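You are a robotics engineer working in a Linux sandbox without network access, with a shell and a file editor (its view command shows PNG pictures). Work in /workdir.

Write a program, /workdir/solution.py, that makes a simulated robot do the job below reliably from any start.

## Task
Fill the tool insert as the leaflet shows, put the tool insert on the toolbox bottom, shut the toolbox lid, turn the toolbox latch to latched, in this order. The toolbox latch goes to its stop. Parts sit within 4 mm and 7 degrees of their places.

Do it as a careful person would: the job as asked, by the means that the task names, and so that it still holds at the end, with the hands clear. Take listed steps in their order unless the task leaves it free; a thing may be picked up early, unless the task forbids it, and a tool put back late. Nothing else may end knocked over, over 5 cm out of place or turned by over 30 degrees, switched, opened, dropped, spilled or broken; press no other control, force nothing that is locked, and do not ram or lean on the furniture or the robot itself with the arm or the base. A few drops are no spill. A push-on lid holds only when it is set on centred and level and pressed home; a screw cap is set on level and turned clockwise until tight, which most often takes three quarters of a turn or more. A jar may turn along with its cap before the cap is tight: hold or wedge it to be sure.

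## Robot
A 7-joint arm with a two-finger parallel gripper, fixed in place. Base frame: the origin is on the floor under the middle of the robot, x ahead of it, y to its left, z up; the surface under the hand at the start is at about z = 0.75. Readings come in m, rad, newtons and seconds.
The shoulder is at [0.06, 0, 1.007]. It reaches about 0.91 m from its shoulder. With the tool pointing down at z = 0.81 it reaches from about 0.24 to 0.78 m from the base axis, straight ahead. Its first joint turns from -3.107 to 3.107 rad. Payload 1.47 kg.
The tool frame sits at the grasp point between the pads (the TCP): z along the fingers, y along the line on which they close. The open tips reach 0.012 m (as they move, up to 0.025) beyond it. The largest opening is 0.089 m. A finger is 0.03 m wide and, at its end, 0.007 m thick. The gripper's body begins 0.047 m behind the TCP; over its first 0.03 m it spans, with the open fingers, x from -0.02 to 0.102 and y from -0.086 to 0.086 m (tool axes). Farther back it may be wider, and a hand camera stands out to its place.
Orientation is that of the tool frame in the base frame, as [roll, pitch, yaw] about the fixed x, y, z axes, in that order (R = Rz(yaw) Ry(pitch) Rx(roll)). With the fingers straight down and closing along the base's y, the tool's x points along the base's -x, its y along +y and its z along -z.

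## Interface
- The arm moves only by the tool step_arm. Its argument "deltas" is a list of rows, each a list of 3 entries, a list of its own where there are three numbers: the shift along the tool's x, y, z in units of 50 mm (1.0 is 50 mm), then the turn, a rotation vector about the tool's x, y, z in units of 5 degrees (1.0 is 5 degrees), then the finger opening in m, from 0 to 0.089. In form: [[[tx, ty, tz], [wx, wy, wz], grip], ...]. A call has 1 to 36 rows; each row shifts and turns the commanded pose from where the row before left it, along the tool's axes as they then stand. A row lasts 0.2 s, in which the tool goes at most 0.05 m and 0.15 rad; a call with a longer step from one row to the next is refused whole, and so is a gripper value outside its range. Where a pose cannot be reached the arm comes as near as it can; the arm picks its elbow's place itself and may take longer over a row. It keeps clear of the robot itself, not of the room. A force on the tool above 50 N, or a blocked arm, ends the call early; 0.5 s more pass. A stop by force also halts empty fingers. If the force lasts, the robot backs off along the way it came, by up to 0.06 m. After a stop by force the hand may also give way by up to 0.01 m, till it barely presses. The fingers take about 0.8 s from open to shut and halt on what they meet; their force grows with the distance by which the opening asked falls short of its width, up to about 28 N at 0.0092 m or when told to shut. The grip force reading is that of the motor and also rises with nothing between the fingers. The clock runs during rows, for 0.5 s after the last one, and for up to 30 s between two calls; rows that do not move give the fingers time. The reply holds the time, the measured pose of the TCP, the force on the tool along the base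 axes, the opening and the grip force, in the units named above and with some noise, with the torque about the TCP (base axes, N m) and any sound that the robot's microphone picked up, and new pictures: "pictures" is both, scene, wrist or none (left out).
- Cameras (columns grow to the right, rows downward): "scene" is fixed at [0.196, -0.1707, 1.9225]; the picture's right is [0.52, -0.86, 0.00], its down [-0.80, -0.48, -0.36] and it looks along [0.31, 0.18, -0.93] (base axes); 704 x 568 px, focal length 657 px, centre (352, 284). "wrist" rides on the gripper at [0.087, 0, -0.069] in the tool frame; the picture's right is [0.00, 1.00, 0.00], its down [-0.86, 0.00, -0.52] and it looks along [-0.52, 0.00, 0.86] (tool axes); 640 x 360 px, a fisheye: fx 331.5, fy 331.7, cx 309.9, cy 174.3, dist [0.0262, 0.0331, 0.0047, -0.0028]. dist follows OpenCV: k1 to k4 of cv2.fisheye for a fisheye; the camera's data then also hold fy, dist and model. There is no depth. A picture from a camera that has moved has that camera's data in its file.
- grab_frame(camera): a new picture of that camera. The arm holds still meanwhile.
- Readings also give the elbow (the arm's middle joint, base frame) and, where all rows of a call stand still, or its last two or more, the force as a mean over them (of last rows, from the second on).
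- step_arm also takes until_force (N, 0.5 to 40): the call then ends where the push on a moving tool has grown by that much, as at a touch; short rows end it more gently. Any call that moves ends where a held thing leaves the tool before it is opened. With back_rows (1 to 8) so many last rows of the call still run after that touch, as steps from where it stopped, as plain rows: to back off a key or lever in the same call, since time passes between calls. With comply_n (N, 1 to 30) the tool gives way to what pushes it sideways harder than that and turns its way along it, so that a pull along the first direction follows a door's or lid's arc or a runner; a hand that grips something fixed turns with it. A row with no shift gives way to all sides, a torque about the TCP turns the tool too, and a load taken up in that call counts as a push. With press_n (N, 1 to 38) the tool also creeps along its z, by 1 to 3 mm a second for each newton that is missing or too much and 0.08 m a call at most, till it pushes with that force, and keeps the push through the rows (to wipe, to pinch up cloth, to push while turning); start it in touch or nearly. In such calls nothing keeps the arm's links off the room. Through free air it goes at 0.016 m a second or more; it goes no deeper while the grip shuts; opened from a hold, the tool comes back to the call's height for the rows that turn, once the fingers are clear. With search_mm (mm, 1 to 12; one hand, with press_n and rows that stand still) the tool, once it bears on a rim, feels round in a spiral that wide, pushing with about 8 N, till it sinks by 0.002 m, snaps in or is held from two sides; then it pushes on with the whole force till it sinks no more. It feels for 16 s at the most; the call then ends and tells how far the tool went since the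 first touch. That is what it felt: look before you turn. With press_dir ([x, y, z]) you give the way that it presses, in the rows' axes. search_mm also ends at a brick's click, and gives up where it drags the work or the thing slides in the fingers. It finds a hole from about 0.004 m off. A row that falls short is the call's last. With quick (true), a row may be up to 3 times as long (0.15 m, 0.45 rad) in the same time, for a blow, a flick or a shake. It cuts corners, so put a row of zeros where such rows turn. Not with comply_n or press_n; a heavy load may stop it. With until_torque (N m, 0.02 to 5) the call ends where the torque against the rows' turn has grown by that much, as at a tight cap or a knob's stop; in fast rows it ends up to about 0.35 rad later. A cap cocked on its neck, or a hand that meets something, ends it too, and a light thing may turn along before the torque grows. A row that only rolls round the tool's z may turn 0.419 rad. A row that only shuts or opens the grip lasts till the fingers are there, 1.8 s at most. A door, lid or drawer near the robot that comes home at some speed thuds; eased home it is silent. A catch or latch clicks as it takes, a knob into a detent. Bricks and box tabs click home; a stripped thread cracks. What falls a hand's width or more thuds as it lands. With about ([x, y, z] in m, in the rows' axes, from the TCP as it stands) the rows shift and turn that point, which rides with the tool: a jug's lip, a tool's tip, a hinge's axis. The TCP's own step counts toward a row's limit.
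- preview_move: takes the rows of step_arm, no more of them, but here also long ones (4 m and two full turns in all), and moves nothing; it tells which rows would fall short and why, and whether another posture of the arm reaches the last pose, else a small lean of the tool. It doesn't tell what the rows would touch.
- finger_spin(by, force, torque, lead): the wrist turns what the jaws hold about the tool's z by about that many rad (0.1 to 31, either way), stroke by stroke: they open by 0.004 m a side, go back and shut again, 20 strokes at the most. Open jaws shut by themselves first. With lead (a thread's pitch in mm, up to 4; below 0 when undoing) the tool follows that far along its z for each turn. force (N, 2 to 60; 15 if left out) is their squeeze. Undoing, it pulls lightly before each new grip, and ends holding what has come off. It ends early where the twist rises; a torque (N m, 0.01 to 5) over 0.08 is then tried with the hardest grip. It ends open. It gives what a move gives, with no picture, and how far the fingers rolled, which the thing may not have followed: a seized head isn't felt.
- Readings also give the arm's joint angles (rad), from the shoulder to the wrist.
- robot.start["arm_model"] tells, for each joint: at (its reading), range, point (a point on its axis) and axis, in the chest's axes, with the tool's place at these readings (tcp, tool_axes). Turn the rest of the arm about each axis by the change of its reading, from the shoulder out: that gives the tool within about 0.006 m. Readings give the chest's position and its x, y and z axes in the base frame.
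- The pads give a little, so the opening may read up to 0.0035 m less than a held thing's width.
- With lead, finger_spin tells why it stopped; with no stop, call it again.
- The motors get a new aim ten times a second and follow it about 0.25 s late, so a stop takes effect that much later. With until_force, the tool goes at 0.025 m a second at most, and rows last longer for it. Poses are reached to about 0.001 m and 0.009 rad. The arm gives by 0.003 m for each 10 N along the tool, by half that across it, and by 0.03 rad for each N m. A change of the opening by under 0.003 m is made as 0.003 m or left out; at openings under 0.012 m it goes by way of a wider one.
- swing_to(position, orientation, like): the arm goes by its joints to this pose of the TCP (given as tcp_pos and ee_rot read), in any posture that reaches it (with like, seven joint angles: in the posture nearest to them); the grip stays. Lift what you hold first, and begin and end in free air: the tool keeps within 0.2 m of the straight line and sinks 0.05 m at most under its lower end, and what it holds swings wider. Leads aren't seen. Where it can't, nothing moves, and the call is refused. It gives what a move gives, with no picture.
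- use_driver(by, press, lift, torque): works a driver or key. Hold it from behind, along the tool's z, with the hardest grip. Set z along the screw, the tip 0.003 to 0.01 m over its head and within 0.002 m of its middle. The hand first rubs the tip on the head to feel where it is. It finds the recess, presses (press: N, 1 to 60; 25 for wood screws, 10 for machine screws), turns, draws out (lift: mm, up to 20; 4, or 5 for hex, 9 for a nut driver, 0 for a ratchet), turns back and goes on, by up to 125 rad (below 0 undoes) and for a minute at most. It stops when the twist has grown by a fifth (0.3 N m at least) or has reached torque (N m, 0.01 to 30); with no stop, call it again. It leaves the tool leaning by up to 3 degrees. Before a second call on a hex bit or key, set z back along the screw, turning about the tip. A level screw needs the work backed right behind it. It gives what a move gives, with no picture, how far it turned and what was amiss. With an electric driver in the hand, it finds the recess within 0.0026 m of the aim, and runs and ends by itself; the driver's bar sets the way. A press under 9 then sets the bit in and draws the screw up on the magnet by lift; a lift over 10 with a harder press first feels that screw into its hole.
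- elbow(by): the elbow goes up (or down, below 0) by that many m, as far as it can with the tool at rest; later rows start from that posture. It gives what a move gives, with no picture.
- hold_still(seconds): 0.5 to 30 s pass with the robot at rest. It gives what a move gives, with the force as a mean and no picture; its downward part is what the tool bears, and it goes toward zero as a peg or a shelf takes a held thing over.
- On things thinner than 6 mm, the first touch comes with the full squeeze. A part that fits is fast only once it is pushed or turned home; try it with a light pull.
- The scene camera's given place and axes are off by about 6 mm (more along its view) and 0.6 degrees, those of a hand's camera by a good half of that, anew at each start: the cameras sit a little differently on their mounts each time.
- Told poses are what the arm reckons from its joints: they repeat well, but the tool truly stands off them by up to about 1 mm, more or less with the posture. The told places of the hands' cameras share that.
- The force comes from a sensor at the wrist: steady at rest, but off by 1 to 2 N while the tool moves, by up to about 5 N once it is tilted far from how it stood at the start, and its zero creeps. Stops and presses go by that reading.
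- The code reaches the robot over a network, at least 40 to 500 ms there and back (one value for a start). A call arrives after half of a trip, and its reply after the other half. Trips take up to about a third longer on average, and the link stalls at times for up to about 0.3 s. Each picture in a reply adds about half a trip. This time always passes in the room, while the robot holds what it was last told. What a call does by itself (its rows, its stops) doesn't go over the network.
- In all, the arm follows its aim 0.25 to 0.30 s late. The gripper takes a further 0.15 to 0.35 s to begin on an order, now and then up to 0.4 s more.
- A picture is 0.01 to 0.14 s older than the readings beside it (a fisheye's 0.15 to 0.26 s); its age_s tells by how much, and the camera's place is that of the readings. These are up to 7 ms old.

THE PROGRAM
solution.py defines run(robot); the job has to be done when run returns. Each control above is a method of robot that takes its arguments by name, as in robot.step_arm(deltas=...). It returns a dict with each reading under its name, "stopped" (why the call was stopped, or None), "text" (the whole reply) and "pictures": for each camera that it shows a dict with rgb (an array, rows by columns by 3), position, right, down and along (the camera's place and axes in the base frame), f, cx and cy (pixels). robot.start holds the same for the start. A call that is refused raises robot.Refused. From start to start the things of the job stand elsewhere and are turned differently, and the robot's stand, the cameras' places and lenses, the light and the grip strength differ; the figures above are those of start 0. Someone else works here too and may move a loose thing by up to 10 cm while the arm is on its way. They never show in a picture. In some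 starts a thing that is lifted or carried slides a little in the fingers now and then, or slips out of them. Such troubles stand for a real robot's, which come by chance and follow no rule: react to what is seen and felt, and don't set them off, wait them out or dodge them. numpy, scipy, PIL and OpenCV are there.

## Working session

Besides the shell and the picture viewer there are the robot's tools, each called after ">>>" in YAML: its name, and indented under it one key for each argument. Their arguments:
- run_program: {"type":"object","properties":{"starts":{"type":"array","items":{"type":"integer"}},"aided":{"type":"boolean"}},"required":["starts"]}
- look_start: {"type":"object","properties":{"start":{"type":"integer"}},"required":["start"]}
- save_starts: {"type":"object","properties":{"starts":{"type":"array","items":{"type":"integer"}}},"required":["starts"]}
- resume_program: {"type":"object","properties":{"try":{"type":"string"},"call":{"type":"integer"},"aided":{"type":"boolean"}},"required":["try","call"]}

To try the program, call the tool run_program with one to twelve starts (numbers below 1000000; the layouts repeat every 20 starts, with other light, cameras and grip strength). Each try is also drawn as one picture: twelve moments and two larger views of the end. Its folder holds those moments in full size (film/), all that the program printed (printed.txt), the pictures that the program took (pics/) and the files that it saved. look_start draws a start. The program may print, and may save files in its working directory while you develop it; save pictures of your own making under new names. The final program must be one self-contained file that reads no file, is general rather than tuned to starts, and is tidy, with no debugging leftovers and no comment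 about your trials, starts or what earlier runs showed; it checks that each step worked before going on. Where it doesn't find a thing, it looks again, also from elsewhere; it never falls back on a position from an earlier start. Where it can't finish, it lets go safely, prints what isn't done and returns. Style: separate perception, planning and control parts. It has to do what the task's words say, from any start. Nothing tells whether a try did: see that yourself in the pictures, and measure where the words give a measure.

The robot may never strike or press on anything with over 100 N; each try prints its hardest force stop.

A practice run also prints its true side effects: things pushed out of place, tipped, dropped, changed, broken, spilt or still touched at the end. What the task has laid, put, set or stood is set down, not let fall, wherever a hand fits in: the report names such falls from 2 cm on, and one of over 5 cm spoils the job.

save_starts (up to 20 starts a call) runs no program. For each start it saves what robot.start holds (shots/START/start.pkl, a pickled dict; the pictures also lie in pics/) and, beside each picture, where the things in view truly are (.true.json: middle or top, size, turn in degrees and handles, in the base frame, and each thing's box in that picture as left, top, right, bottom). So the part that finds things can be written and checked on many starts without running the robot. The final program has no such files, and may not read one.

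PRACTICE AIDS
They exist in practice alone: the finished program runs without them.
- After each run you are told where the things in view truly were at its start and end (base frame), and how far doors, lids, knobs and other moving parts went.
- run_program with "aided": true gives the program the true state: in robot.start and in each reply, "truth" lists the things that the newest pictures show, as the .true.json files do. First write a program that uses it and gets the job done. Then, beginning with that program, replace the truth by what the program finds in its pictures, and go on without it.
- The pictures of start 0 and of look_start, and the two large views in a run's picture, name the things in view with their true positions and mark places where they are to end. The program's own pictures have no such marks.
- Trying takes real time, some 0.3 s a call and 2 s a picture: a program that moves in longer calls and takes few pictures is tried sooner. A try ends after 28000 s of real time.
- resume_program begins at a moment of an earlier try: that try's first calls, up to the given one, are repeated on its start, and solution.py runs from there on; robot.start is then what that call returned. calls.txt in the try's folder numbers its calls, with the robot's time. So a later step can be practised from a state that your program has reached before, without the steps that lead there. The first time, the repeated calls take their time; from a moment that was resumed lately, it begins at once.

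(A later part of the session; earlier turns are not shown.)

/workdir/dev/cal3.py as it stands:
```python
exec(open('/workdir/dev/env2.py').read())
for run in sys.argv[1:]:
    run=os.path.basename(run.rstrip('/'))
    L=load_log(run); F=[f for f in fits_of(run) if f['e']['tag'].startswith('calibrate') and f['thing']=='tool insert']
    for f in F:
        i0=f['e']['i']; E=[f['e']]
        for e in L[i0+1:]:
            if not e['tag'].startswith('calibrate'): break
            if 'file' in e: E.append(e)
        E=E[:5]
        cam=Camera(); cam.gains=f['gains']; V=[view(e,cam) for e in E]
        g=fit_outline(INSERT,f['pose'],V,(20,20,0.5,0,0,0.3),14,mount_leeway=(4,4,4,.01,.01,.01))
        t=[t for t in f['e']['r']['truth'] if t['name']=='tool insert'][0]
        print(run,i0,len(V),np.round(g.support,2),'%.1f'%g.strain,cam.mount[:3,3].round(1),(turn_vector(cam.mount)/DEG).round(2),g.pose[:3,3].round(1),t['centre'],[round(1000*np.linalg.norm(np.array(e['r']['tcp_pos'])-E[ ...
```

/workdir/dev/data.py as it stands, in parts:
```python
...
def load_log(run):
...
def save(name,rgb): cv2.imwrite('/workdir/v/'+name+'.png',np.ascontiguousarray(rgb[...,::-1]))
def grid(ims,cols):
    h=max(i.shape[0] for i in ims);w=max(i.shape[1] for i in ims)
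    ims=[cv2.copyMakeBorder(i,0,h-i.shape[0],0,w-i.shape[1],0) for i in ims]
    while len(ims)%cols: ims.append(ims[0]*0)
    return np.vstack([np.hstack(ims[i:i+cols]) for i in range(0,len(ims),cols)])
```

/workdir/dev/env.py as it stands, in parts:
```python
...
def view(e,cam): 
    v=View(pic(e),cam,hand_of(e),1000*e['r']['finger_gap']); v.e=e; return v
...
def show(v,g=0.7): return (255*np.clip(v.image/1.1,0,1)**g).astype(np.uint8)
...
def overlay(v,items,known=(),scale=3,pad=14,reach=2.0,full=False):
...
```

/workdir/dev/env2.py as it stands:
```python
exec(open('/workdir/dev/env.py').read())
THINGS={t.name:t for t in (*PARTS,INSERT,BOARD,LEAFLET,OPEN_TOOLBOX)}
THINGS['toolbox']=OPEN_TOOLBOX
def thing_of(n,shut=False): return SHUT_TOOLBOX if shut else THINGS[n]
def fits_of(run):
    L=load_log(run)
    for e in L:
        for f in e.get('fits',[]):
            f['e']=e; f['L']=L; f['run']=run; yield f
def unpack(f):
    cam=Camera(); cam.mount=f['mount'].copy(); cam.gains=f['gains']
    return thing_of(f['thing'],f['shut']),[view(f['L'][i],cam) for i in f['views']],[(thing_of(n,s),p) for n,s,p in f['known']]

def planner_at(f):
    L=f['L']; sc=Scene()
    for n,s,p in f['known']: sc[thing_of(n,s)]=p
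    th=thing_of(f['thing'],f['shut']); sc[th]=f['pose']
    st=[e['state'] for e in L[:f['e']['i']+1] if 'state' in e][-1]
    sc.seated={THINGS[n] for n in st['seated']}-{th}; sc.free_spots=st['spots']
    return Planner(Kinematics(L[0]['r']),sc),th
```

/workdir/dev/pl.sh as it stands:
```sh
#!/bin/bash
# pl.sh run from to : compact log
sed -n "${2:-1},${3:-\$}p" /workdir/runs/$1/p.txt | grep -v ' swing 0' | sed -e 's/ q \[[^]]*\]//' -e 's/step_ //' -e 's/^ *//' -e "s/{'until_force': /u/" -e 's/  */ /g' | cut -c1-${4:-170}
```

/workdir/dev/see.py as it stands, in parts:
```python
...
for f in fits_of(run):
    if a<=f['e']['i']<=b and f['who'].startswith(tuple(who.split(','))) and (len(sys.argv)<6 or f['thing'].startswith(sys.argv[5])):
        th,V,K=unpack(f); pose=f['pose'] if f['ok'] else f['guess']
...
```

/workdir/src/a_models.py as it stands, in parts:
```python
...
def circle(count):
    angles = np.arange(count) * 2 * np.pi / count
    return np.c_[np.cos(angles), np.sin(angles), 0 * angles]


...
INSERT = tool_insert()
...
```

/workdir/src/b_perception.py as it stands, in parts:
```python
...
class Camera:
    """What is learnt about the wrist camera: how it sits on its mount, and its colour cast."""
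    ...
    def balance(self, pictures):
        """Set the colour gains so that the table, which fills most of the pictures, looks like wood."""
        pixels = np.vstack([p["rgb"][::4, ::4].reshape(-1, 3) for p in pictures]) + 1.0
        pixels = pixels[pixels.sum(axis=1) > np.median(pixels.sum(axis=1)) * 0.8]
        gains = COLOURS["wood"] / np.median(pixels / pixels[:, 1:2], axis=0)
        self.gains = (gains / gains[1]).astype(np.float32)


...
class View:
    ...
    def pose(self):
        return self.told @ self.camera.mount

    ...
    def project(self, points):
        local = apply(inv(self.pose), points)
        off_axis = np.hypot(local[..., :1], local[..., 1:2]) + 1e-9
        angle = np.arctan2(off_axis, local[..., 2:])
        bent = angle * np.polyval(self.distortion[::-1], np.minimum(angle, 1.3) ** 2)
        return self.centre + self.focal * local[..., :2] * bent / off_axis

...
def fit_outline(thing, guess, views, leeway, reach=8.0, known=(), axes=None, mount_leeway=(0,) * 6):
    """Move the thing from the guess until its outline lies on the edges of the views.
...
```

```bash
cd /workdir
for r in 72 75; do grep -v '^   #' runs/019_start$r/p.txt | head -12 | cut -c1-150; done; python dev/cal3.py runs/019_start72 runs/019_start74
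cat > dev/ov.py <<'E'
exec(open('/workdir/dev/env2.py').read())
# ov.py RUN idx... : balanced pictures
run=sys.argv[1]; L=load_log(run); E=[e for e in L if 'file' in e]
cam=Camera(); cam.balance([pic(e) for e in E[:3]]); print('gains',cam.gains)
ims=[]
for i in sys.argv[2:]:
    raw=i.endswith('r'); e=L[int(i.rstrip('r'))]; im=pic(e)['rgb'].copy() if raw else show(view(e,cam)); cv2.putText(im,i,(3,20),0,.7,(255,255,0),2); ims.append(im)
save('a',grid(ims,min(3,len(ims))))
E
python dev/ov.py 019_start75 2r 4r 6r 4 10r 10
```

```text
== take_stock  @0 
== survey  @0 
== calibrate  @8 
  fit locate tool inser ok [81] c0.89 s0.0 [-0.8 -3.   0.  -0.  -0.   0.7]
!! SETBACK the views of the tool insert don't agree @20
== back_off  @20 
== take_stock  @22 
== survey  @22 
== calibrate  @30 
  fit locate tool inser ok [83] c0.88 s0.0 [-0.6 -2.8  0.  -0.  -0.   0.6]
!! SETBACK the views of the tool insert don't agree @42
== back_off  @42 
== take_stock  @0 
== survey  @0 
== calibrate  @8 
  fit locate tool inser FAIL [38] c0.88 s0.0 [-3.4 -3.3  0.  -0.   0.  -0.4]
  detect tool inser NONE 2.0s
!! SETBACK the tool insert can't be found @10
== back_off  @10 
== take_stock  @11 
== survey  @11 
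== calibrate  @19 
  fit locate tool inser FAIL [37] c0.87 s0.0 [-3.9 -3.4  0.  -0.   0.  -0.4]
  detect tool inser NONE 2.1s
019_start72 10 5 [0.96 0.22 0.94 0.93 0.95] 4.5 [-1.9  1.9  4.4] [-0.28 -0.03  0.17] [581.6  16.  753.6] [0.579, 0.015, 0.782] [126, 0, 18, 26, 19]
019_start72 32 5 [0.97 0.23 0.95 0.91 0.94] 3.6 [-1.7  2.3  4.5] [-0.25 -0.08  0.21] [581.3  16.1 753.6] [0.579, 0.015, 0.782] [127, 0, 19, 27, 19]
019_start72 54 5 [0.97 0.24 0.95 0.91 0.95] 4.3 [-1.7  2.1  4.6] [-0.22 -0.06  0.23] [581.5  16.  753.6] [0.579, 0.015, 0.782] [126, 0, 19, 26, 18]
019_start74 10 5 [0.96 0.03 0.02 0.05 0.02] 0.6 [-2.1 -0.6 -2.7] [ 0.05 -0.16 -0.13] [586.8  96.5 753.4] [0.584, 0.093, 0.782] [128, 0, 19, 26, 19]
019_start74 34 5 [0.97 0.92 0.93 0.91 0.94] 0.6 [-0.5 -0.4 -2.1] [-0.14 -0.02  0.21] [542.8 138.1 753.5] [0.542, 0.138, 0.782] [121, 0, 19, 26, 19]
gains [0.96 1.   1.09]
```

View /workdir/v/a.png

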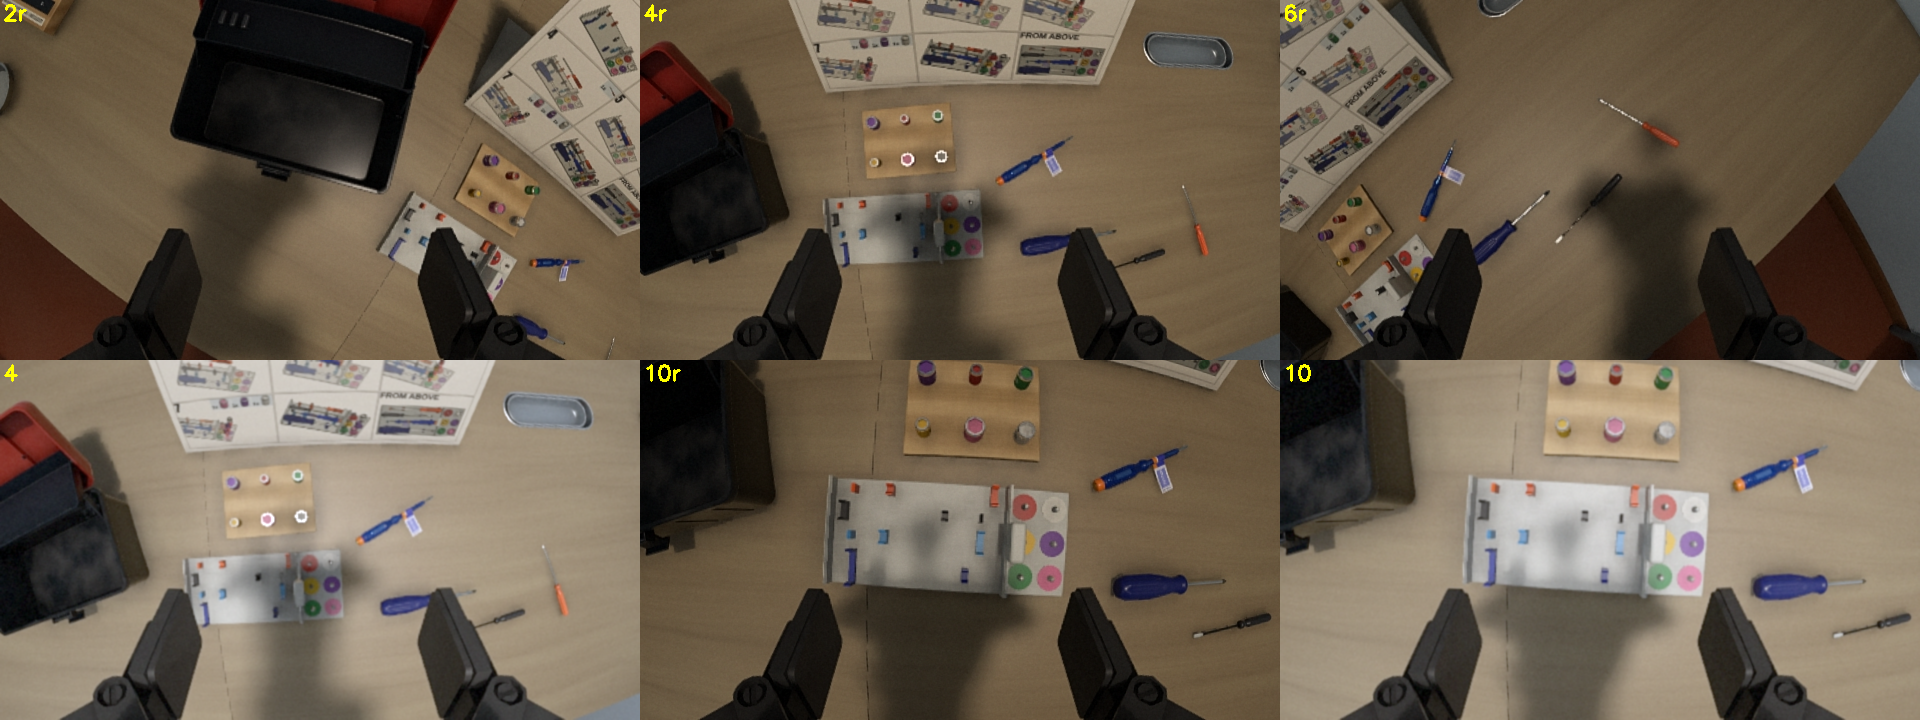

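```bash
cd /workdir; cat > dev/cal4.py <<'E'
exec(open('/workdir/dev/env2.py').read())
ims=[]
f=[f for f in fits_of('019_start75') if f['thing']=='tool insert'][0]; th,V,K=unpack(f)
ims.append(overlay(V[0],[(th,f['pose'])],K,scale=3))
for lee in ((8,8,0,0,0,.3),(8,8,8,0,0,.3)):
    g=fit_outline(th,f['guess'],V,lee,10); print(g.support,g.pose[:3,3])
print([t for t in f['e']['r']['truth'] if t['name']=='tool insert'][0]['centre'])
f=[f for f in fits_of('019_start72') if f['thing']=='tool insert'][0]; L=f['L']
E=[f['e']]+[e for e in L[11:21] if 'file' in e]
cam=Camera(); cam.gains=f['gains']; V=[view(e,cam) for e in E]
for v in V:
    g=fit_outline(INSERT,f['pose'],[v],(8,8,8,0,0,.3),10); print(g.support,g.pose[:3,3]-f['pose'][:3,3])
g=fit_outline(INSERT,f['pose'],V,(20,20,0.5,0,0,0.3),14,mount_leeway=(4,4,4,.01,.01,.01))
ims.append(overlay(V[1],[(th,g.pose)],(),scale=2))
save('a',grid(ims,2))
E
python dev/cal4.py
```

```text
[np.float64(0.3774104683195592)] [544.72  27.43 753.5 ]
[np.float64(0.963276836158192)] [545.89  23.76 740.4 ]
[0.544, 0.023, 0.782]
[np.float64(0.9666666666666667)] [0.27 1.06 4.62]
[np.float64(0.19624217118997914)] [ 0.7   1.78 -6.28]
[np.float64(0.31202046035805625)] [-7.99 -2.75  2.79]
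[np.float64(0.9202453987730062)] [0.17 0.32 3.57]
[np.float64(0.9556313993174061)] [-2.85  8.42  3.6 ]
```

View /workdir/v/a.png

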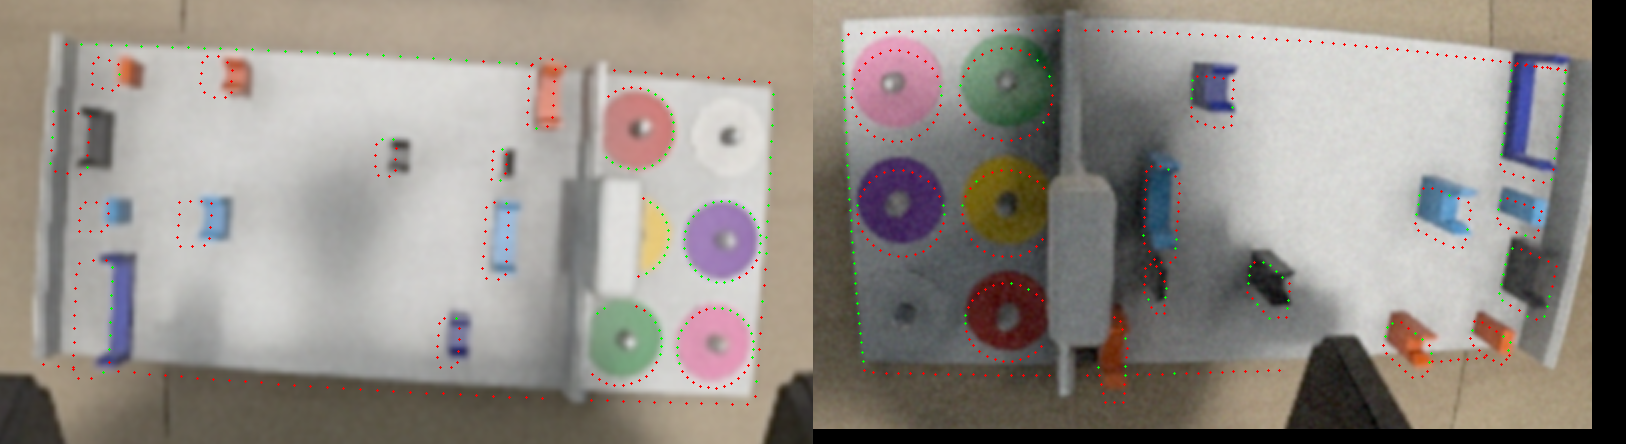

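```bash
cd /workdir; grep -v '^   #' runs/019_start67/p.txt | grep -n 'purple\|== take_stock\|board' | head -24 | cut -c1-150; echo; grep -v '^   #' runs/019_start71/p.txt | grep -n 'yellow' | awk 'NR<16' | cut -c1-150;  grep -v '^   #' runs/019_start71/p.txt | grep -n 'yellow' | grep -v NONE | sed -n '12,40p' | cut -c1-150
```

```text
1:== take_stock  @0 
9:  fit locate board ok [81 64] c0.96 s1.3 [ 0.6  1.9 -0.   0.  -0.  -0.2]
14:  detect purple soc [91 84] c0.61 s0.1 [747.5  49.5 771.5] -19/90 17.3s
93:  fit locate purple soc ok [85] c0.71 s0.0 [0.4 0.3 0.  0.  0.  0. ]
114:  fit locate purple soc ok [86 87] c0.62 s0.2 [-0.3  0.   0.   0.   0.   0. ]
133:  fit locate purple soc ok [84 90] c0.62 s0.3 [-0.1  0.5  0.   0.   0.   0. ]
151:  fit locate purple soc ok [84 91] c0.47 s0.5 [-0.1 -0.5  0.   0.   0.   0. ]
166:== seat purple socket @230 
167:== find purple socket @230 
168:  fit locate purple soc FAIL
169:  fit locate purple soc ok [92] c0.58 s0.0 [-0.7  0.2  0.   0.   0.   0. ]
170:  fit locate purple soc FAIL
171:  fit locate purple soc ok [92] c0.64 s0.0 [0.4 1.  0.  0.  0.  0. ]
172:  fit locate purple soc FAIL
173:  fit locate purple soc FAIL
174:  detect purple soc NONE 1.0s
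175:  fit locate purple soc FAIL
176:  detect purple soc NONE 1.2s
177:  fit locate purple soc FAIL
178:  detect purple soc NONE 0.9s
179:  fit locate purple soc ok [94] c0.44 s0.0 [ 0.9 -0.3 -0.   0.   0.   0. ]
180:  fit locate purple soc FAIL
181:  fit locate purple soc FAIL
182:  detect purple soc NONE 0.9s

12:  detect yellow soc [82 91] c0.45 s0.7 [641.1 150.6 771.5] -64/90 19.6s
91:  fit locate yellow soc ok [88 83] c0.75 s0.8 [-0.5 -0.2 -0.9  0.   0.   0. ]
111:== seat yellow socket @154 
112:== find yellow socket @154 
113:  fit locate yellow soc FAIL [47 50] c0.00 s0.2 [-0.2 -0.2 -0.   0.   0.   0. ]
114:  detect yellow soc NONE 4.3s
115:  fit locate yellow soc ok [92] c0.41 s0.0 [-0.2 -0.3  0.   0.   0.   0. ]
116:  fit locate yellow soc FAIL [41 45] c0.00 s0.5 [ 0.2  0.1 -0.   0.   0.   0. ]
117:  detect yellow soc NONE 2.7s
118:  fit locate yellow soc ok [96] c0.68 s0.0 [0.  0.4 0.  0.  0.  0. ]
119:  fit locate yellow soc FAIL [44 50] c0.00 s0.5 [ 0.5 -0.  -0.   0.   0.   0. ]
120:  detect yellow soc NONE 3.2s
121:  fit locate yellow soc FAIL
122:  detect yellow soc NONE 1.6s
123:  fit locate yellow soc ok [97] c0.91 s0.0 [ 0.4 -1.2  0.   0.   0.   0. ]
124:  fit locate yellow soc FAIL [40 55] c0.00 s0.3 [ 0.3  0.5 -0.   0.   0.   0. ]
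126:  fit locate yellow soc ok [98] c0.83 s0.0 [ 0.4 -0.4  0.   0.   0.   0. ]
127:  fit locate yellow soc FAIL [38 66] c0.00 s0.3 [ 0.1  0.1 -0.   0.   0.   0. ]
129:  fit locate yellow soc FAIL
131:  fit locate yellow soc FAIL
133:  fit locate yellow soc ok [94] c0.66 s0.0 [-1.2 -0.5  0.   0.   0.   0. ]
134:  fit locate yellow soc FAIL [40 44] c0.00 s0.2 [-0.2  0.8 -0.   0.   0.   0. ]
136:  fit locate yellow soc FAIL
138:  fit locate yellow soc FAIL
140:  fit locate yellow soc FAIL
142:  fit locate yellow soc FAIL
144:  fit locate yellow soc FAIL
146:  fit locate yellow soc FAIL
148:  fit locate yellow soc FAIL
150:  fit locate yellow soc FAIL
152:!! SETBACK the yellow socket can't be found @239
154:== seat yellow socket @240 
155:== find yellow socket @240 
156:  fit locate yellow soc FAIL [40 60] c0.00 s0.4 [ 0.3  0.1 -0.   0.   0.   0. ]
158:  fit locate yellow soc ok [94] c0.41 s0.0 [-0.6 -0.4  0.   0.   0.   0. ]
159:  fit locate yellow soc FAIL [47 56] c0.00 s0.2 [ 0.3 -0.  -0.   0.   0.   0. ]
161:  fit locate yellow soc ok [96] c0.69 s0.0 [ 0.  -0.1  0.   0.   0.   0. ]
162:  fit locate yellow soc FAIL [44 53] c0.00 s0.3 [ 0.3  0.2 -0.   0.   0.   0. ]
164:  fit locate yellow soc FAIL
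166:  fit locate yellow soc ok [90] c0.82 s0.0 [0.9 0.1 0.  0.  0.  0. ]
167:  fit locate yellow soc FAIL [40 54] c0.00 s0.2 [ 0.   0.4 -0.   0.   0.   0. ]
169:  fit locate yellow soc ok [100] c0.80 s0.0 [ 0.2 -0.5  0.   0.   0.   0. ]
170:  fit locate yellow soc FAIL [39 66] c0.00 s0.3 [ 0.4  0.2 -0.   0.   0.   0. ]
172:  fit locate yellow soc FAIL
```

```bash
cd /workdir; cat > dev/sv.py <<'E'
exec(open('/workdir/dev/env2.py').read())
# sv.py (RUN thing-prefix from n)... : full views of the first n fits, the thing's guess circled
ims=[]; A=sys.argv[1:]
for run,name,a,n in zip(A[::4],A[1::4],A[2::4],A[3::4]):
    for f in [f for f in fits_of(run) if f['thing'].startswith(name) and f['e']['i']>=int(a)][:int(n)]:
        th,V,K=unpack(f)
        for v in V:
            im=show(v).copy(); u=v.project(f['guess'][:3,3]); cv2.circle(im,tuple(u.astype(int).tolist()),26,(0,255,0) if f['ok'] else (255,0,0),1); cv2.putText(im,str(v.index),(3,20),0,.7,(255,255,0),2); ims.append(im)
            print(run,v.index,f['ok'],'eye-thing',(v.eye-f['guess'][:3,3]).round(0),'px',u.round(0))
save('a',grid(ims[:9],min(3,len(ims))))
E
python dev/sv.py 019_start71 yellow 154 2 019_start67 purple 230 2; dev/pl.sh 019_start67 | grep -A14 '== seat purple' | head -24; grep -A8 '== seat purple socket @230' runs/019_start67/p.txt | cut -c1-200
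```

```text
== seat purple socket @230 
== find purple socket @230 
fit locate purple soc FAIL
#233 3 t 679.6 [663.7, 43.2, 952.5] F [0.02, -0.15, 0.38] g 21.7 0.1 PIC 
fit locate purple soc ok [92] c0.58 s0.0 [-0.7 0.2 0. 0. 0. 0. ]
fit locate purple soc FAIL
#237 3 t 686.9 [737.4, 0.1, 948.9] F [0.15, -0.25, 0.65] g 21.7 0.1 PIC 
fit locate purple soc ok [92] c0.64 s0.0 [0.4 1. 0. 0. 0. 0. ]
fit locate purple soc FAIL
#241 3 t 694.3 [673.6, 286.2, 949.1] F [-0.01, -0.41, 0.57] g 21.7 0.0 PIC 
fit locate purple soc FAIL
detect purple soc NONE 1.0s
#243 3 t 699.5 [496.8, 0.5, 949.3] F [0.1, -0.5, 0.86] g 21.7 0.0 PIC 
fit locate purple soc FAIL
detect purple soc NONE 1.2s
--
== seat purple socket @272 
== find purple socket @272 
fit locate purple soc FAIL
#274 3 t 789.1 [665.2, 44.4, 952.5] F [0.26, -0.45, 0.64] g 29.7 0.1 PIC 
fit locate purple soc ok [89] c0.61 s0.0 [-0.3 0.3 0. 0. 0. 0. ]
fit locate purple soc FAIL
#278 3 t 796.7 [737.1, -0.2, 948.6] F [0.34, -0.3, 0.78] g 29.7 0.1 PIC 
fit locate purple soc ok [92] c0.63 s0.0 [-0.2 0.7 0. 0. 0. 0. ]
== seat purple socket @230 
== find purple socket @230 
  fit locate purple soc FAIL
   #231 swing 0  t 674.8 [560.2, -108.6, 870.6] F [0.1, -0.4, 0.4] g 21.7 0.0 q [-0.26, 0.25, 0.05, 2.02, -0.03, 0.87, -1.71]   
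   #232 swing 0  t 678.0 [663.6, 43.7, 952.5] F [0.0, -0.1, 0.4] g 21.7 0.0 q [0.08, 0.16, -0.01, 2.29, 0.02, -0.09, -0.01]   
   #233 step_ 3  t 679.6 [663.7, 43.2, 952.5] F [0.02, -0.15, 0.38] g 21.7 0.1 q [0.09, 0.16, -0.01, 2.29, 0.01, -0.09, -0.01] PIC  
  fit locate purple soc ok [92] c0.58 s0.0 [-0.7  0.2  0.   0.   0.   0. ]
  fit locate purple soc FAIL
   #234 swing 0  t 681.5 [663.4, 44.5, 1019.7] F [0.1, -0.1, 0.3] g 21.7 0.1 q [0.11, 0.04, -0.04, 2.22, -0.01, 0.11, 0.01]   Traceback (most recent call last):
  File "/workdir/dev/sv.py", line 8, in <module>
    im=show(v).copy(); u=v.project(f['guess'][:3,3]); cv2.circle(im,tuple(u.astype(int).tolist()),26,(0,255,0) if f['ok'] else (255,0,0),1); cv2.putText(im,str(v.index),(3,20),0,.7,(255,255,0),2); ims.append(im)
                                                                                                                                                                ^^^^^^^
AttributeError: 'View' object has no attribute 'index'
```

View /workdir/v/a.png

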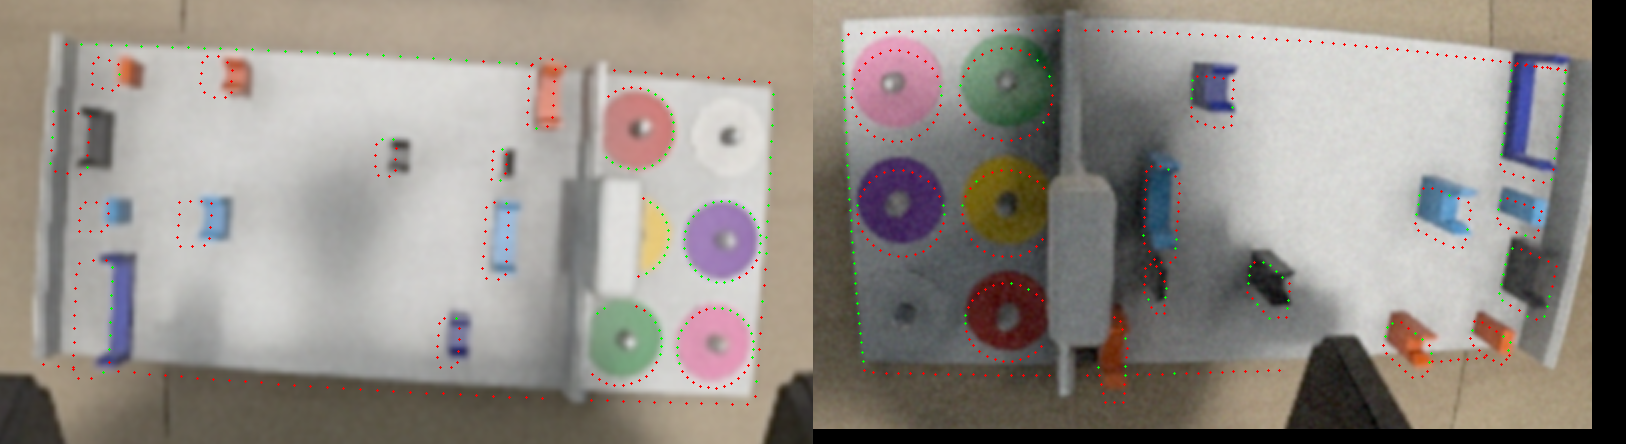

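```bash
cd /workdir; sed -i "s/v.index/v.e['i']/g" dev/sv.py; python dev/sv.py 019_start71 yellow 154 4
```

```text
019_start71 158 False eye-thing [  4.  17. 176.] px [307. 174.]
019_start71 162 False eye-thing [ 15.  -4. 176.] px [305. 171.]
019_start71 165 True eye-thing [ 81.  18. 295.] px [308. 173.]
019_start71 168 False eye-thing [  4.  17. 176.] px [305. 173.]
019_start71 172 False eye-thing [ 17.  -6. 176.] px [302. 173.]
019_start71 174 True eye-thing [ 161. -155.  274.] px [157. 254.]
```

View /workdir/v/a.png

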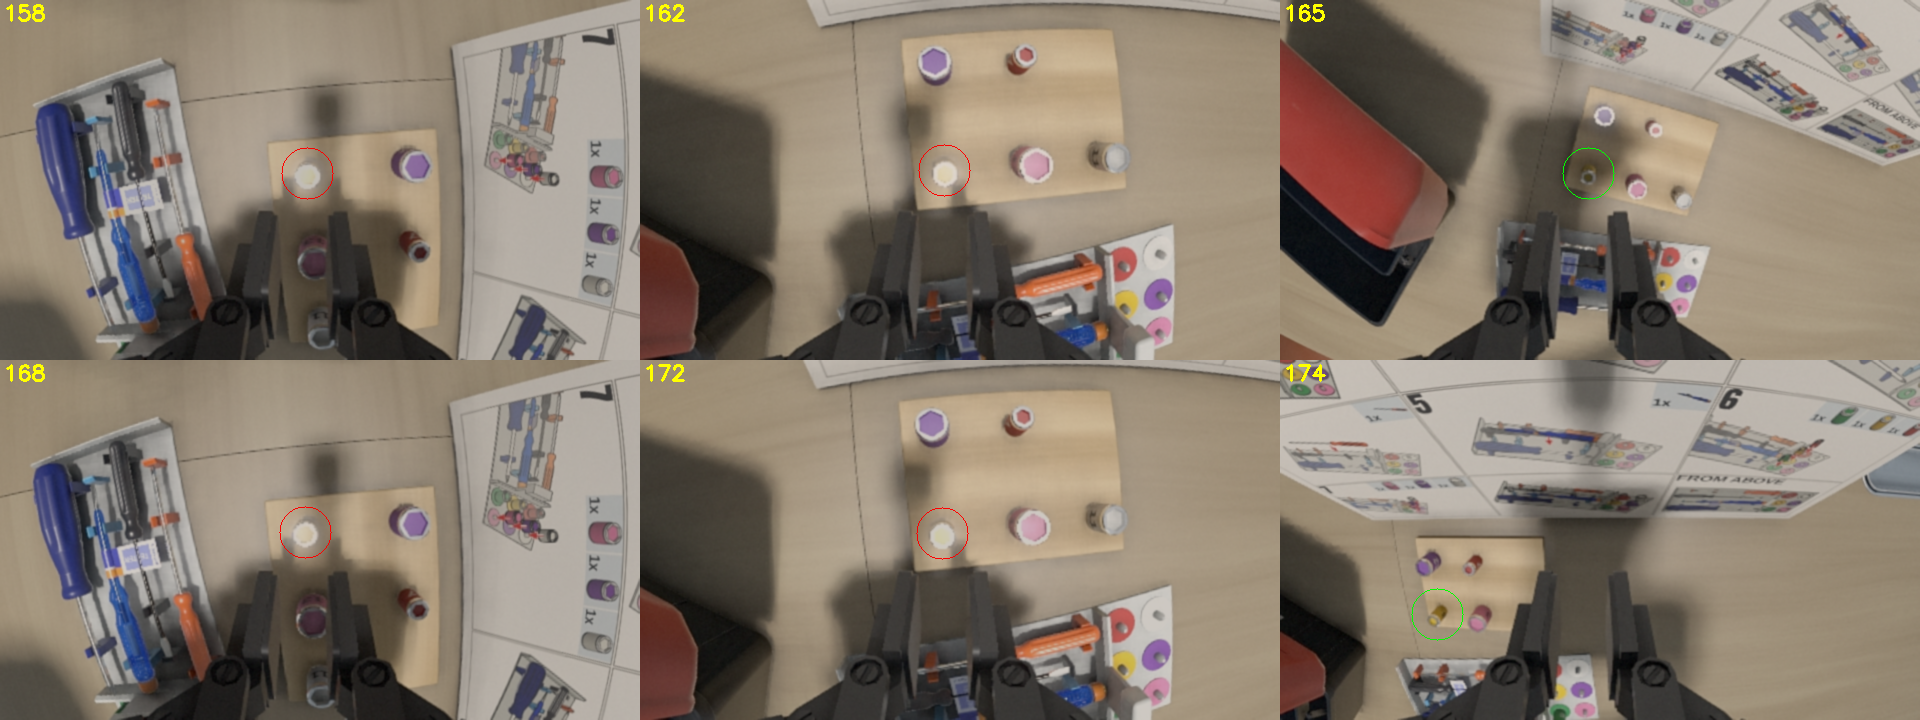

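```bash
cd /workdir; grep -v '^   #' runs/019_start69/p.txt | awk '/== seat mains/{f=1} /== seat green/{f=0} f' | grep -v 'back_off\|keep_up tool' | cut -c1-120 | head -90; grep -n 'SETBACK' runs/019_start69/p.txt runs/019_start74/p.txt | cut -c1-110
```

```text
== seat mains tester @94 
== find mains tester @94 
  fit locate mains test ok [96 94] c0.77 s0.2 [-0.3 -0.4 -0.5  0.   0.3 -0.1]
== take mains tester  @100 
  fit keep_up mains test ok [96] c0.57 s0.0 [ 0.   0.3 -0.   0.   0.  -0.1]
  fit keep_up mains test ok [92] c0.73 s0.0 [ 0.4  0.2 -0.   0.   0.  -0. ]
  fit track_i mains test ok [92] c0.70 s0.0 [ 0.2  0.4 -0.  -0.   0.2  0.4]
  fit fit_amo mains test ok [92] c0.70 s0.0 [ 0.2  0.6 -0.  -0.   0.2 -0.1]
== put  @109 mains tester
  fit track_i mains test ok [89] c0.69 s0.0 [-0.2 -0.4 -2.2 -0.   0.9 -0.1]
  fit fit_amo mains test ok [89] c0.69 s0.0 [-0.2 -0.4 -2.2 -0.   0.9 -0.1]
  fit track_i mains test ok [82] c0.67 s0.0 [ 0.   0.3  0.2  0.  -0.  -0.1]
  fit fit_amo mains test ok [82] c0.67 s0.0 [ 0.   0.3  0.2  0.  -0.  -0.1]
  fit track_i mains test ok [74] c0.83 s0.0 [ 0.  -0.1 -0.4 -0.  -0.2  0.1]
  fit fit_amo mains test ok [74] c0.83 s0.0 [ 0.   0.2 -0.4  0.  -0.2 -0.3]
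!! SETBACK the mains tester didn't go down into its place @118
== find tool insert @119 mains tester
  fit locate tool inser ok [83 94] c0.69 s0.4 [ 0.7  0.4 -0.  -0.   0.   0.2]
  fit locate pink socke ok [71 75] c0.00 s0.4 [ 1.7  0.9 -0.4  0.   0.   0. ]
  detect pink socke [81 68] c0.59 s1.0 [693.4 -94.5 771.5] -88/-90 3.8s
== put  @125 mains tester
  fit track_i mains test ok [88] c0.65 s0.0 [-0.1 -0.3  0.5 -0.   0.1 -0.2]
  fit fit_amo mains test ok [88] c0.65 s0.0 [-0.1 -0.3  0.5 -0.   0.1 -0.2]
  fit track_i mains test ok [82] c0.60 s0.0 [-0.  -0.1 -0.2 -0.  -0.1 -0. ]
  fit fit_amo mains test ok [83] c0.60 s0.0 [-0.   0.1 -0.2 -0.  -0.1 -0.5]
  fit track_i mains test ok [67] c0.78 s0.0 [ 0.  -0.  -1.8  0.  -0.6 -0. ]
  fit fit_amo mains test ok [65] c0.73 s0.0 [-0.   0.1 -0.2  0.  -0.1 -0.2]
!! SETBACK the mains tester didn't go down into its place @132
== find tool insert @133 mains tester
  fit locate tool inser ok [82 87] c0.70 s0.5 [ 0.6 -0.1  0.  -0.   0.   0.2]
  fit locate pink socke ok [81 68] c0.43 s1.0 [ 0.  -0.   0.2  0.   0.   0. ]
== put  @139 mains tester
!! SETBACK the mains tester can't be put in its place as it is held @139
== put_aside  @139 mains tester
== put  @139 mains tester
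!! SETBACK the mains tester can't be put in its place as it is held @139
== put  @139 mains tester
!! SETBACK the mains tester can't be put in its place as it is held @139
== put  @139 mains tester
!! SETBACK the mains tester can't be put in its place as it is held @139
== seat mains tester @143 
== find mains tester @143 
  fit locate mains test FAIL [26 61] c0.48 s0.3 [ 2.2 -1.  -5.1  0.2 -7.6  3.9]
  detect mains test [95 96] c0.74 s0.6 [585.  -92.  777.5] 6/-2 1.8s
  fit locate yellow soc ok [88 94] c0.79 s0.5 [ 0.5  0.5 -1.1  0.   0.   0. ]
  fit locate pink socke ok [73 77] c0.66 s0.9 [-1.3 -1.5  2.6  0.   0.   0. ]
  fit locate white sock ok [87 92] c0.31 s0.6 [-0.2  0.4  0.5  0.   0.   0. ]
== take mains tester  @147 
  fit keep_up mains test ok [97] c0.61 s0.0 [ 0.3  0.2 -0.   0.  -0.  -0.1]
  fit keep_up mains test ok [94] c0.61 s0.0 [ 0.3 -0.1  0.   0.  -0.   0. ]
  fit track_i mains test ok [84] c0.63 s0.0 [-0.   1.1 -0.1 -0.3 -0.1  1.5]
  fit fit_amo mains test FAIL [40] c0.65 s0.0 [-0.1  0.8 -0.1 -0.1 -0.1  0.2]
== put  @156 mains tester
  fit track_i mains test ok [79] c0.58 s0.0 [-0.3 -1.1 -2.3  0.2  0.  -0.3]
  fit fit_amo mains test FAIL [44] c0.51 s0.0 [-0.1  0.7 -1.7 -0.1 -0.1 -0.8]
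  fit track_i mains test ok [86] c0.57 s0.0 [-0.2 -0.1 -1.2  0.   0.2  0.1]
  fit fit_amo mains test ok [86] c0.57 s0.0 [-0.2 -0.3 -1.2  0.   0.2  0.6]
  fit track_i mains test ok [98] c0.49 s0.0 [-0.  -0.2  0.8  0.   0.1  0. ]
  fit fit_amo mains test ok [98] c0.49 s0.0 [-0.  -0.2  0.8  0.   0.1 -0. ]
  fit check_s mains test ok [91] c0.52 s0.0 [ 0.8  0.3  0.3  0.  -0.3 -0.1]
runs/019_start69/p.txt:208:!! SETBACK the mains tester didn't go down into its place @118
runs/019_start69/p.txt:237:!! SETBACK the mains tester didn't go down into its place @132
runs/019_start69/p.txt:250:!! SETBACK the mains tester can't be put in its place as it is held @139
runs/019_start69/p.txt:254:!! SETBACK the mains tester can't be put in its place as it is held @139
runs/019_start69/p.txt:257:!! SETBACK the mains tester can't be put in its place as it is held @139
runs/019_start69/p.txt:260:!! SETBACK the mains tester can't be put in its place as it is held @139
runs/019_start69/p.txt:395:!! SETBACK the hand was stopped on its way @210
runs/019_start69/p.txt:414:!! SETBACK the hand was stopped on its way @220
runs/019_start69/p.txt:433:!! SETBACK the hand was stopped on its way @230
runs/019_start69/p.txt:479:!! SETBACK the hand was stopped on its way @257
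runs/019_start69/p.txt:498:!! SETBACK the hand was stopped on its way @267
runs/019_start69/p.txt:517:!! SETBACK the hand was stopped on its way @277
runs/019_start69/p.txt:563:!! SETBACK the hand was stopped on its way @304
runs/019_start69/p.txt:583:!! SETBACK the hand was stopped on its way @314
runs/019_start74/p.txt:28:!! SETBACK the views of the tool insert don't agree @22
runs/019_start74/p.txt:336:!! SETBACK the hand was stopped on its way @197
runs/019_start74/p.txt:353:!! SETBACK the hand was stopped on its way @207
```

```bash
cd /workdir; sed -i "s/f\['who'\].startswith(tuple(who.split(',')))/f['who'].startswith(tuple(who.split(',')))/" dev/see.py; python dev/see.py 019_start69 108 166 track_i mains; dev/pl.sh 019_start69 196 210 200; dev/pl.sh 019_start69 250 268 200
```

```text
108 track_i True est [-25.6   0.4  26.8] rise -2 true [-27.   -0.1  27.6] tilt 2 yaw -76.0 gap 15.2
113 track_i True est [-26.2  -0.   24.8] rise -1 true [-26.3  -0.   28.1] tilt 0 yaw 97.0 gap 15.2
115 track_i True est [-26.2   0.3  25. ] rise 0 true [-26.4   0.4  28. ] tilt 1 yaw 97.0 gap 15.2
118 track_i True est [-26.3   0.2  24.6] rise 1 true [-26.5  -0.   27.3] tilt 1 yaw 97.0 gap 15.2
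127 track_i True est [-26.2  -0.1  25.1] rise -0 true [-26.9  -0.4  28.3] tilt 1 yaw 97.0 gap 15.2
129 track_i True est [-26.3  -0.2  24.9] rise 0 true [-26.4  -0.7  27.9] tilt 1 yaw 97.0 gap 15.2
132 track_i True est [-26.7  -0.2  23.2] rise 1 true [-26.8   0.3  27.7] tilt 1 yaw 97.0 gap 15.2
155 track_i True est [-25.9   1.1  16.2] rise -2 true [-25.3  -0.1  16.1] tilt 2 yaw 5.0 gap 15.2
159 track_i True est [-25.5  -0.   13.9] rise 0 true [-25.4   0.1  16.4] tilt 0 yaw 97.0 gap 15.2
161 track_i True est [-25.3  -0.1  12.7] rise -0 true [-25.7  -0.1  15.8] tilt 0 yaw 97.0 gap 15.2
164 track_i True est [-25.6  -0.3  13.5] rise -0 true [-25.7  -0.2  16.4] tilt 0 yaw 97.0 gap 15.2
fit fit_amo mains test ok [89] c0.69 s0.0 [-0.2 -0.4 -2.2 -0. 0.9 -0.1]
fit keep_up tool inser ok [88] c0.86 s0.0 [-0.1 0.2 0. -0. -0. -0.2]
#114 12 u5} t 309.3 [575.9, -101.9, 810.8] F [-0.5, -0.4, 0.5] g 15.2 28.2 
#115 3 t 310.5 [576.1, -101.9, 811.1] F [-0.59, -0.51, 0.4] g 15.2 27.5 PIC 
fit track_i mains test ok [82] c0.67 s0.0 [ 0. 0.3 0.2 0. -0. -0.1]
fit fit_amo mains test ok [82] c0.67 s0.0 [ 0. 0.3 0.2 0. -0. -0.1]
fit keep_up tool inser ok [77] c0.89 s0.0 [-0.3 -0.1 -0. 0. -0. 0. ]
#116 13 u5} t 314.0 [576.5, -108.4, 799.2] F [-0.7, -0.5, 0.5] g 15.2 28.1 
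#117 28 u3.5} t 318.3 [576.7, -107.0, 791.2] F [-0.9, -0.8, 1.5] g 15.2 28.1 ["stopped in row 18: the force on the tool changed by as much as was asked; the commanded pose now lies on the row's line, 
#118 3 t 319.6 [576.7, -107.0, 791.3] F [-0.82, -0.73, 1.33] g 15.2 28.2 PIC 
fit track_i mains test ok [74] c0.83 s0.0 [ 0. -0.1 -0.4 -0. -0.2 0.1]
fit fit_amo mains test ok [74] c0.83 s0.0 [ 0. 0.2 -0.4 0. -0.2 -0.3]
!! SETBACK the mains tester didn't go down into its place @118
== back_off @118 mains tester
#119 16 u10} t 323.6 [576.7, -107.2, 868.5] F [-0.5, -0.5, 0.4] g 15.2 28.0 
!! SETBACK the mains tester can't be put in its place as it is held @139
== put_aside @139 mains tester
== back_off @139 mains tester
== put @139 mains tester
!! SETBACK the mains tester can't be put in its place as it is held @139
== back_off @139 mains tester
== put @139 mains tester
!! SETBACK the mains tester can't be put in its place as it is held @139
== back_off @139 mains tester
== put @139 mains tester
!! SETBACK the mains tester can't be put in its place as it is held @139
#140 36 u3.5} t 380.5 [558.9, -97.9, 817.0] F [-0.8, -0.5, 0.2] g 14.1 28.0 ["stopped in row 36: the force on the tool changed by as much as was asked; the commanded pose now lies on the row's line, a
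#141 4 t 382.4 [558.0, -98.4, 817.0] F [-0.71, -0.44, 0.37] g 18.2 0.0 
== back_off @141 
#142 4 t 384.0 [558.0, -98.4, 817.0] F [-0.66, -0.44, 0.37] g 26.2 0.1 
#143 10 u10} t 386.7 [558.9, -98.3, 866.7] F [-0.6, -0.6, 0.5] g 26.2 0.0 
== seat mains tester @143 
== find mains tester @143 
```

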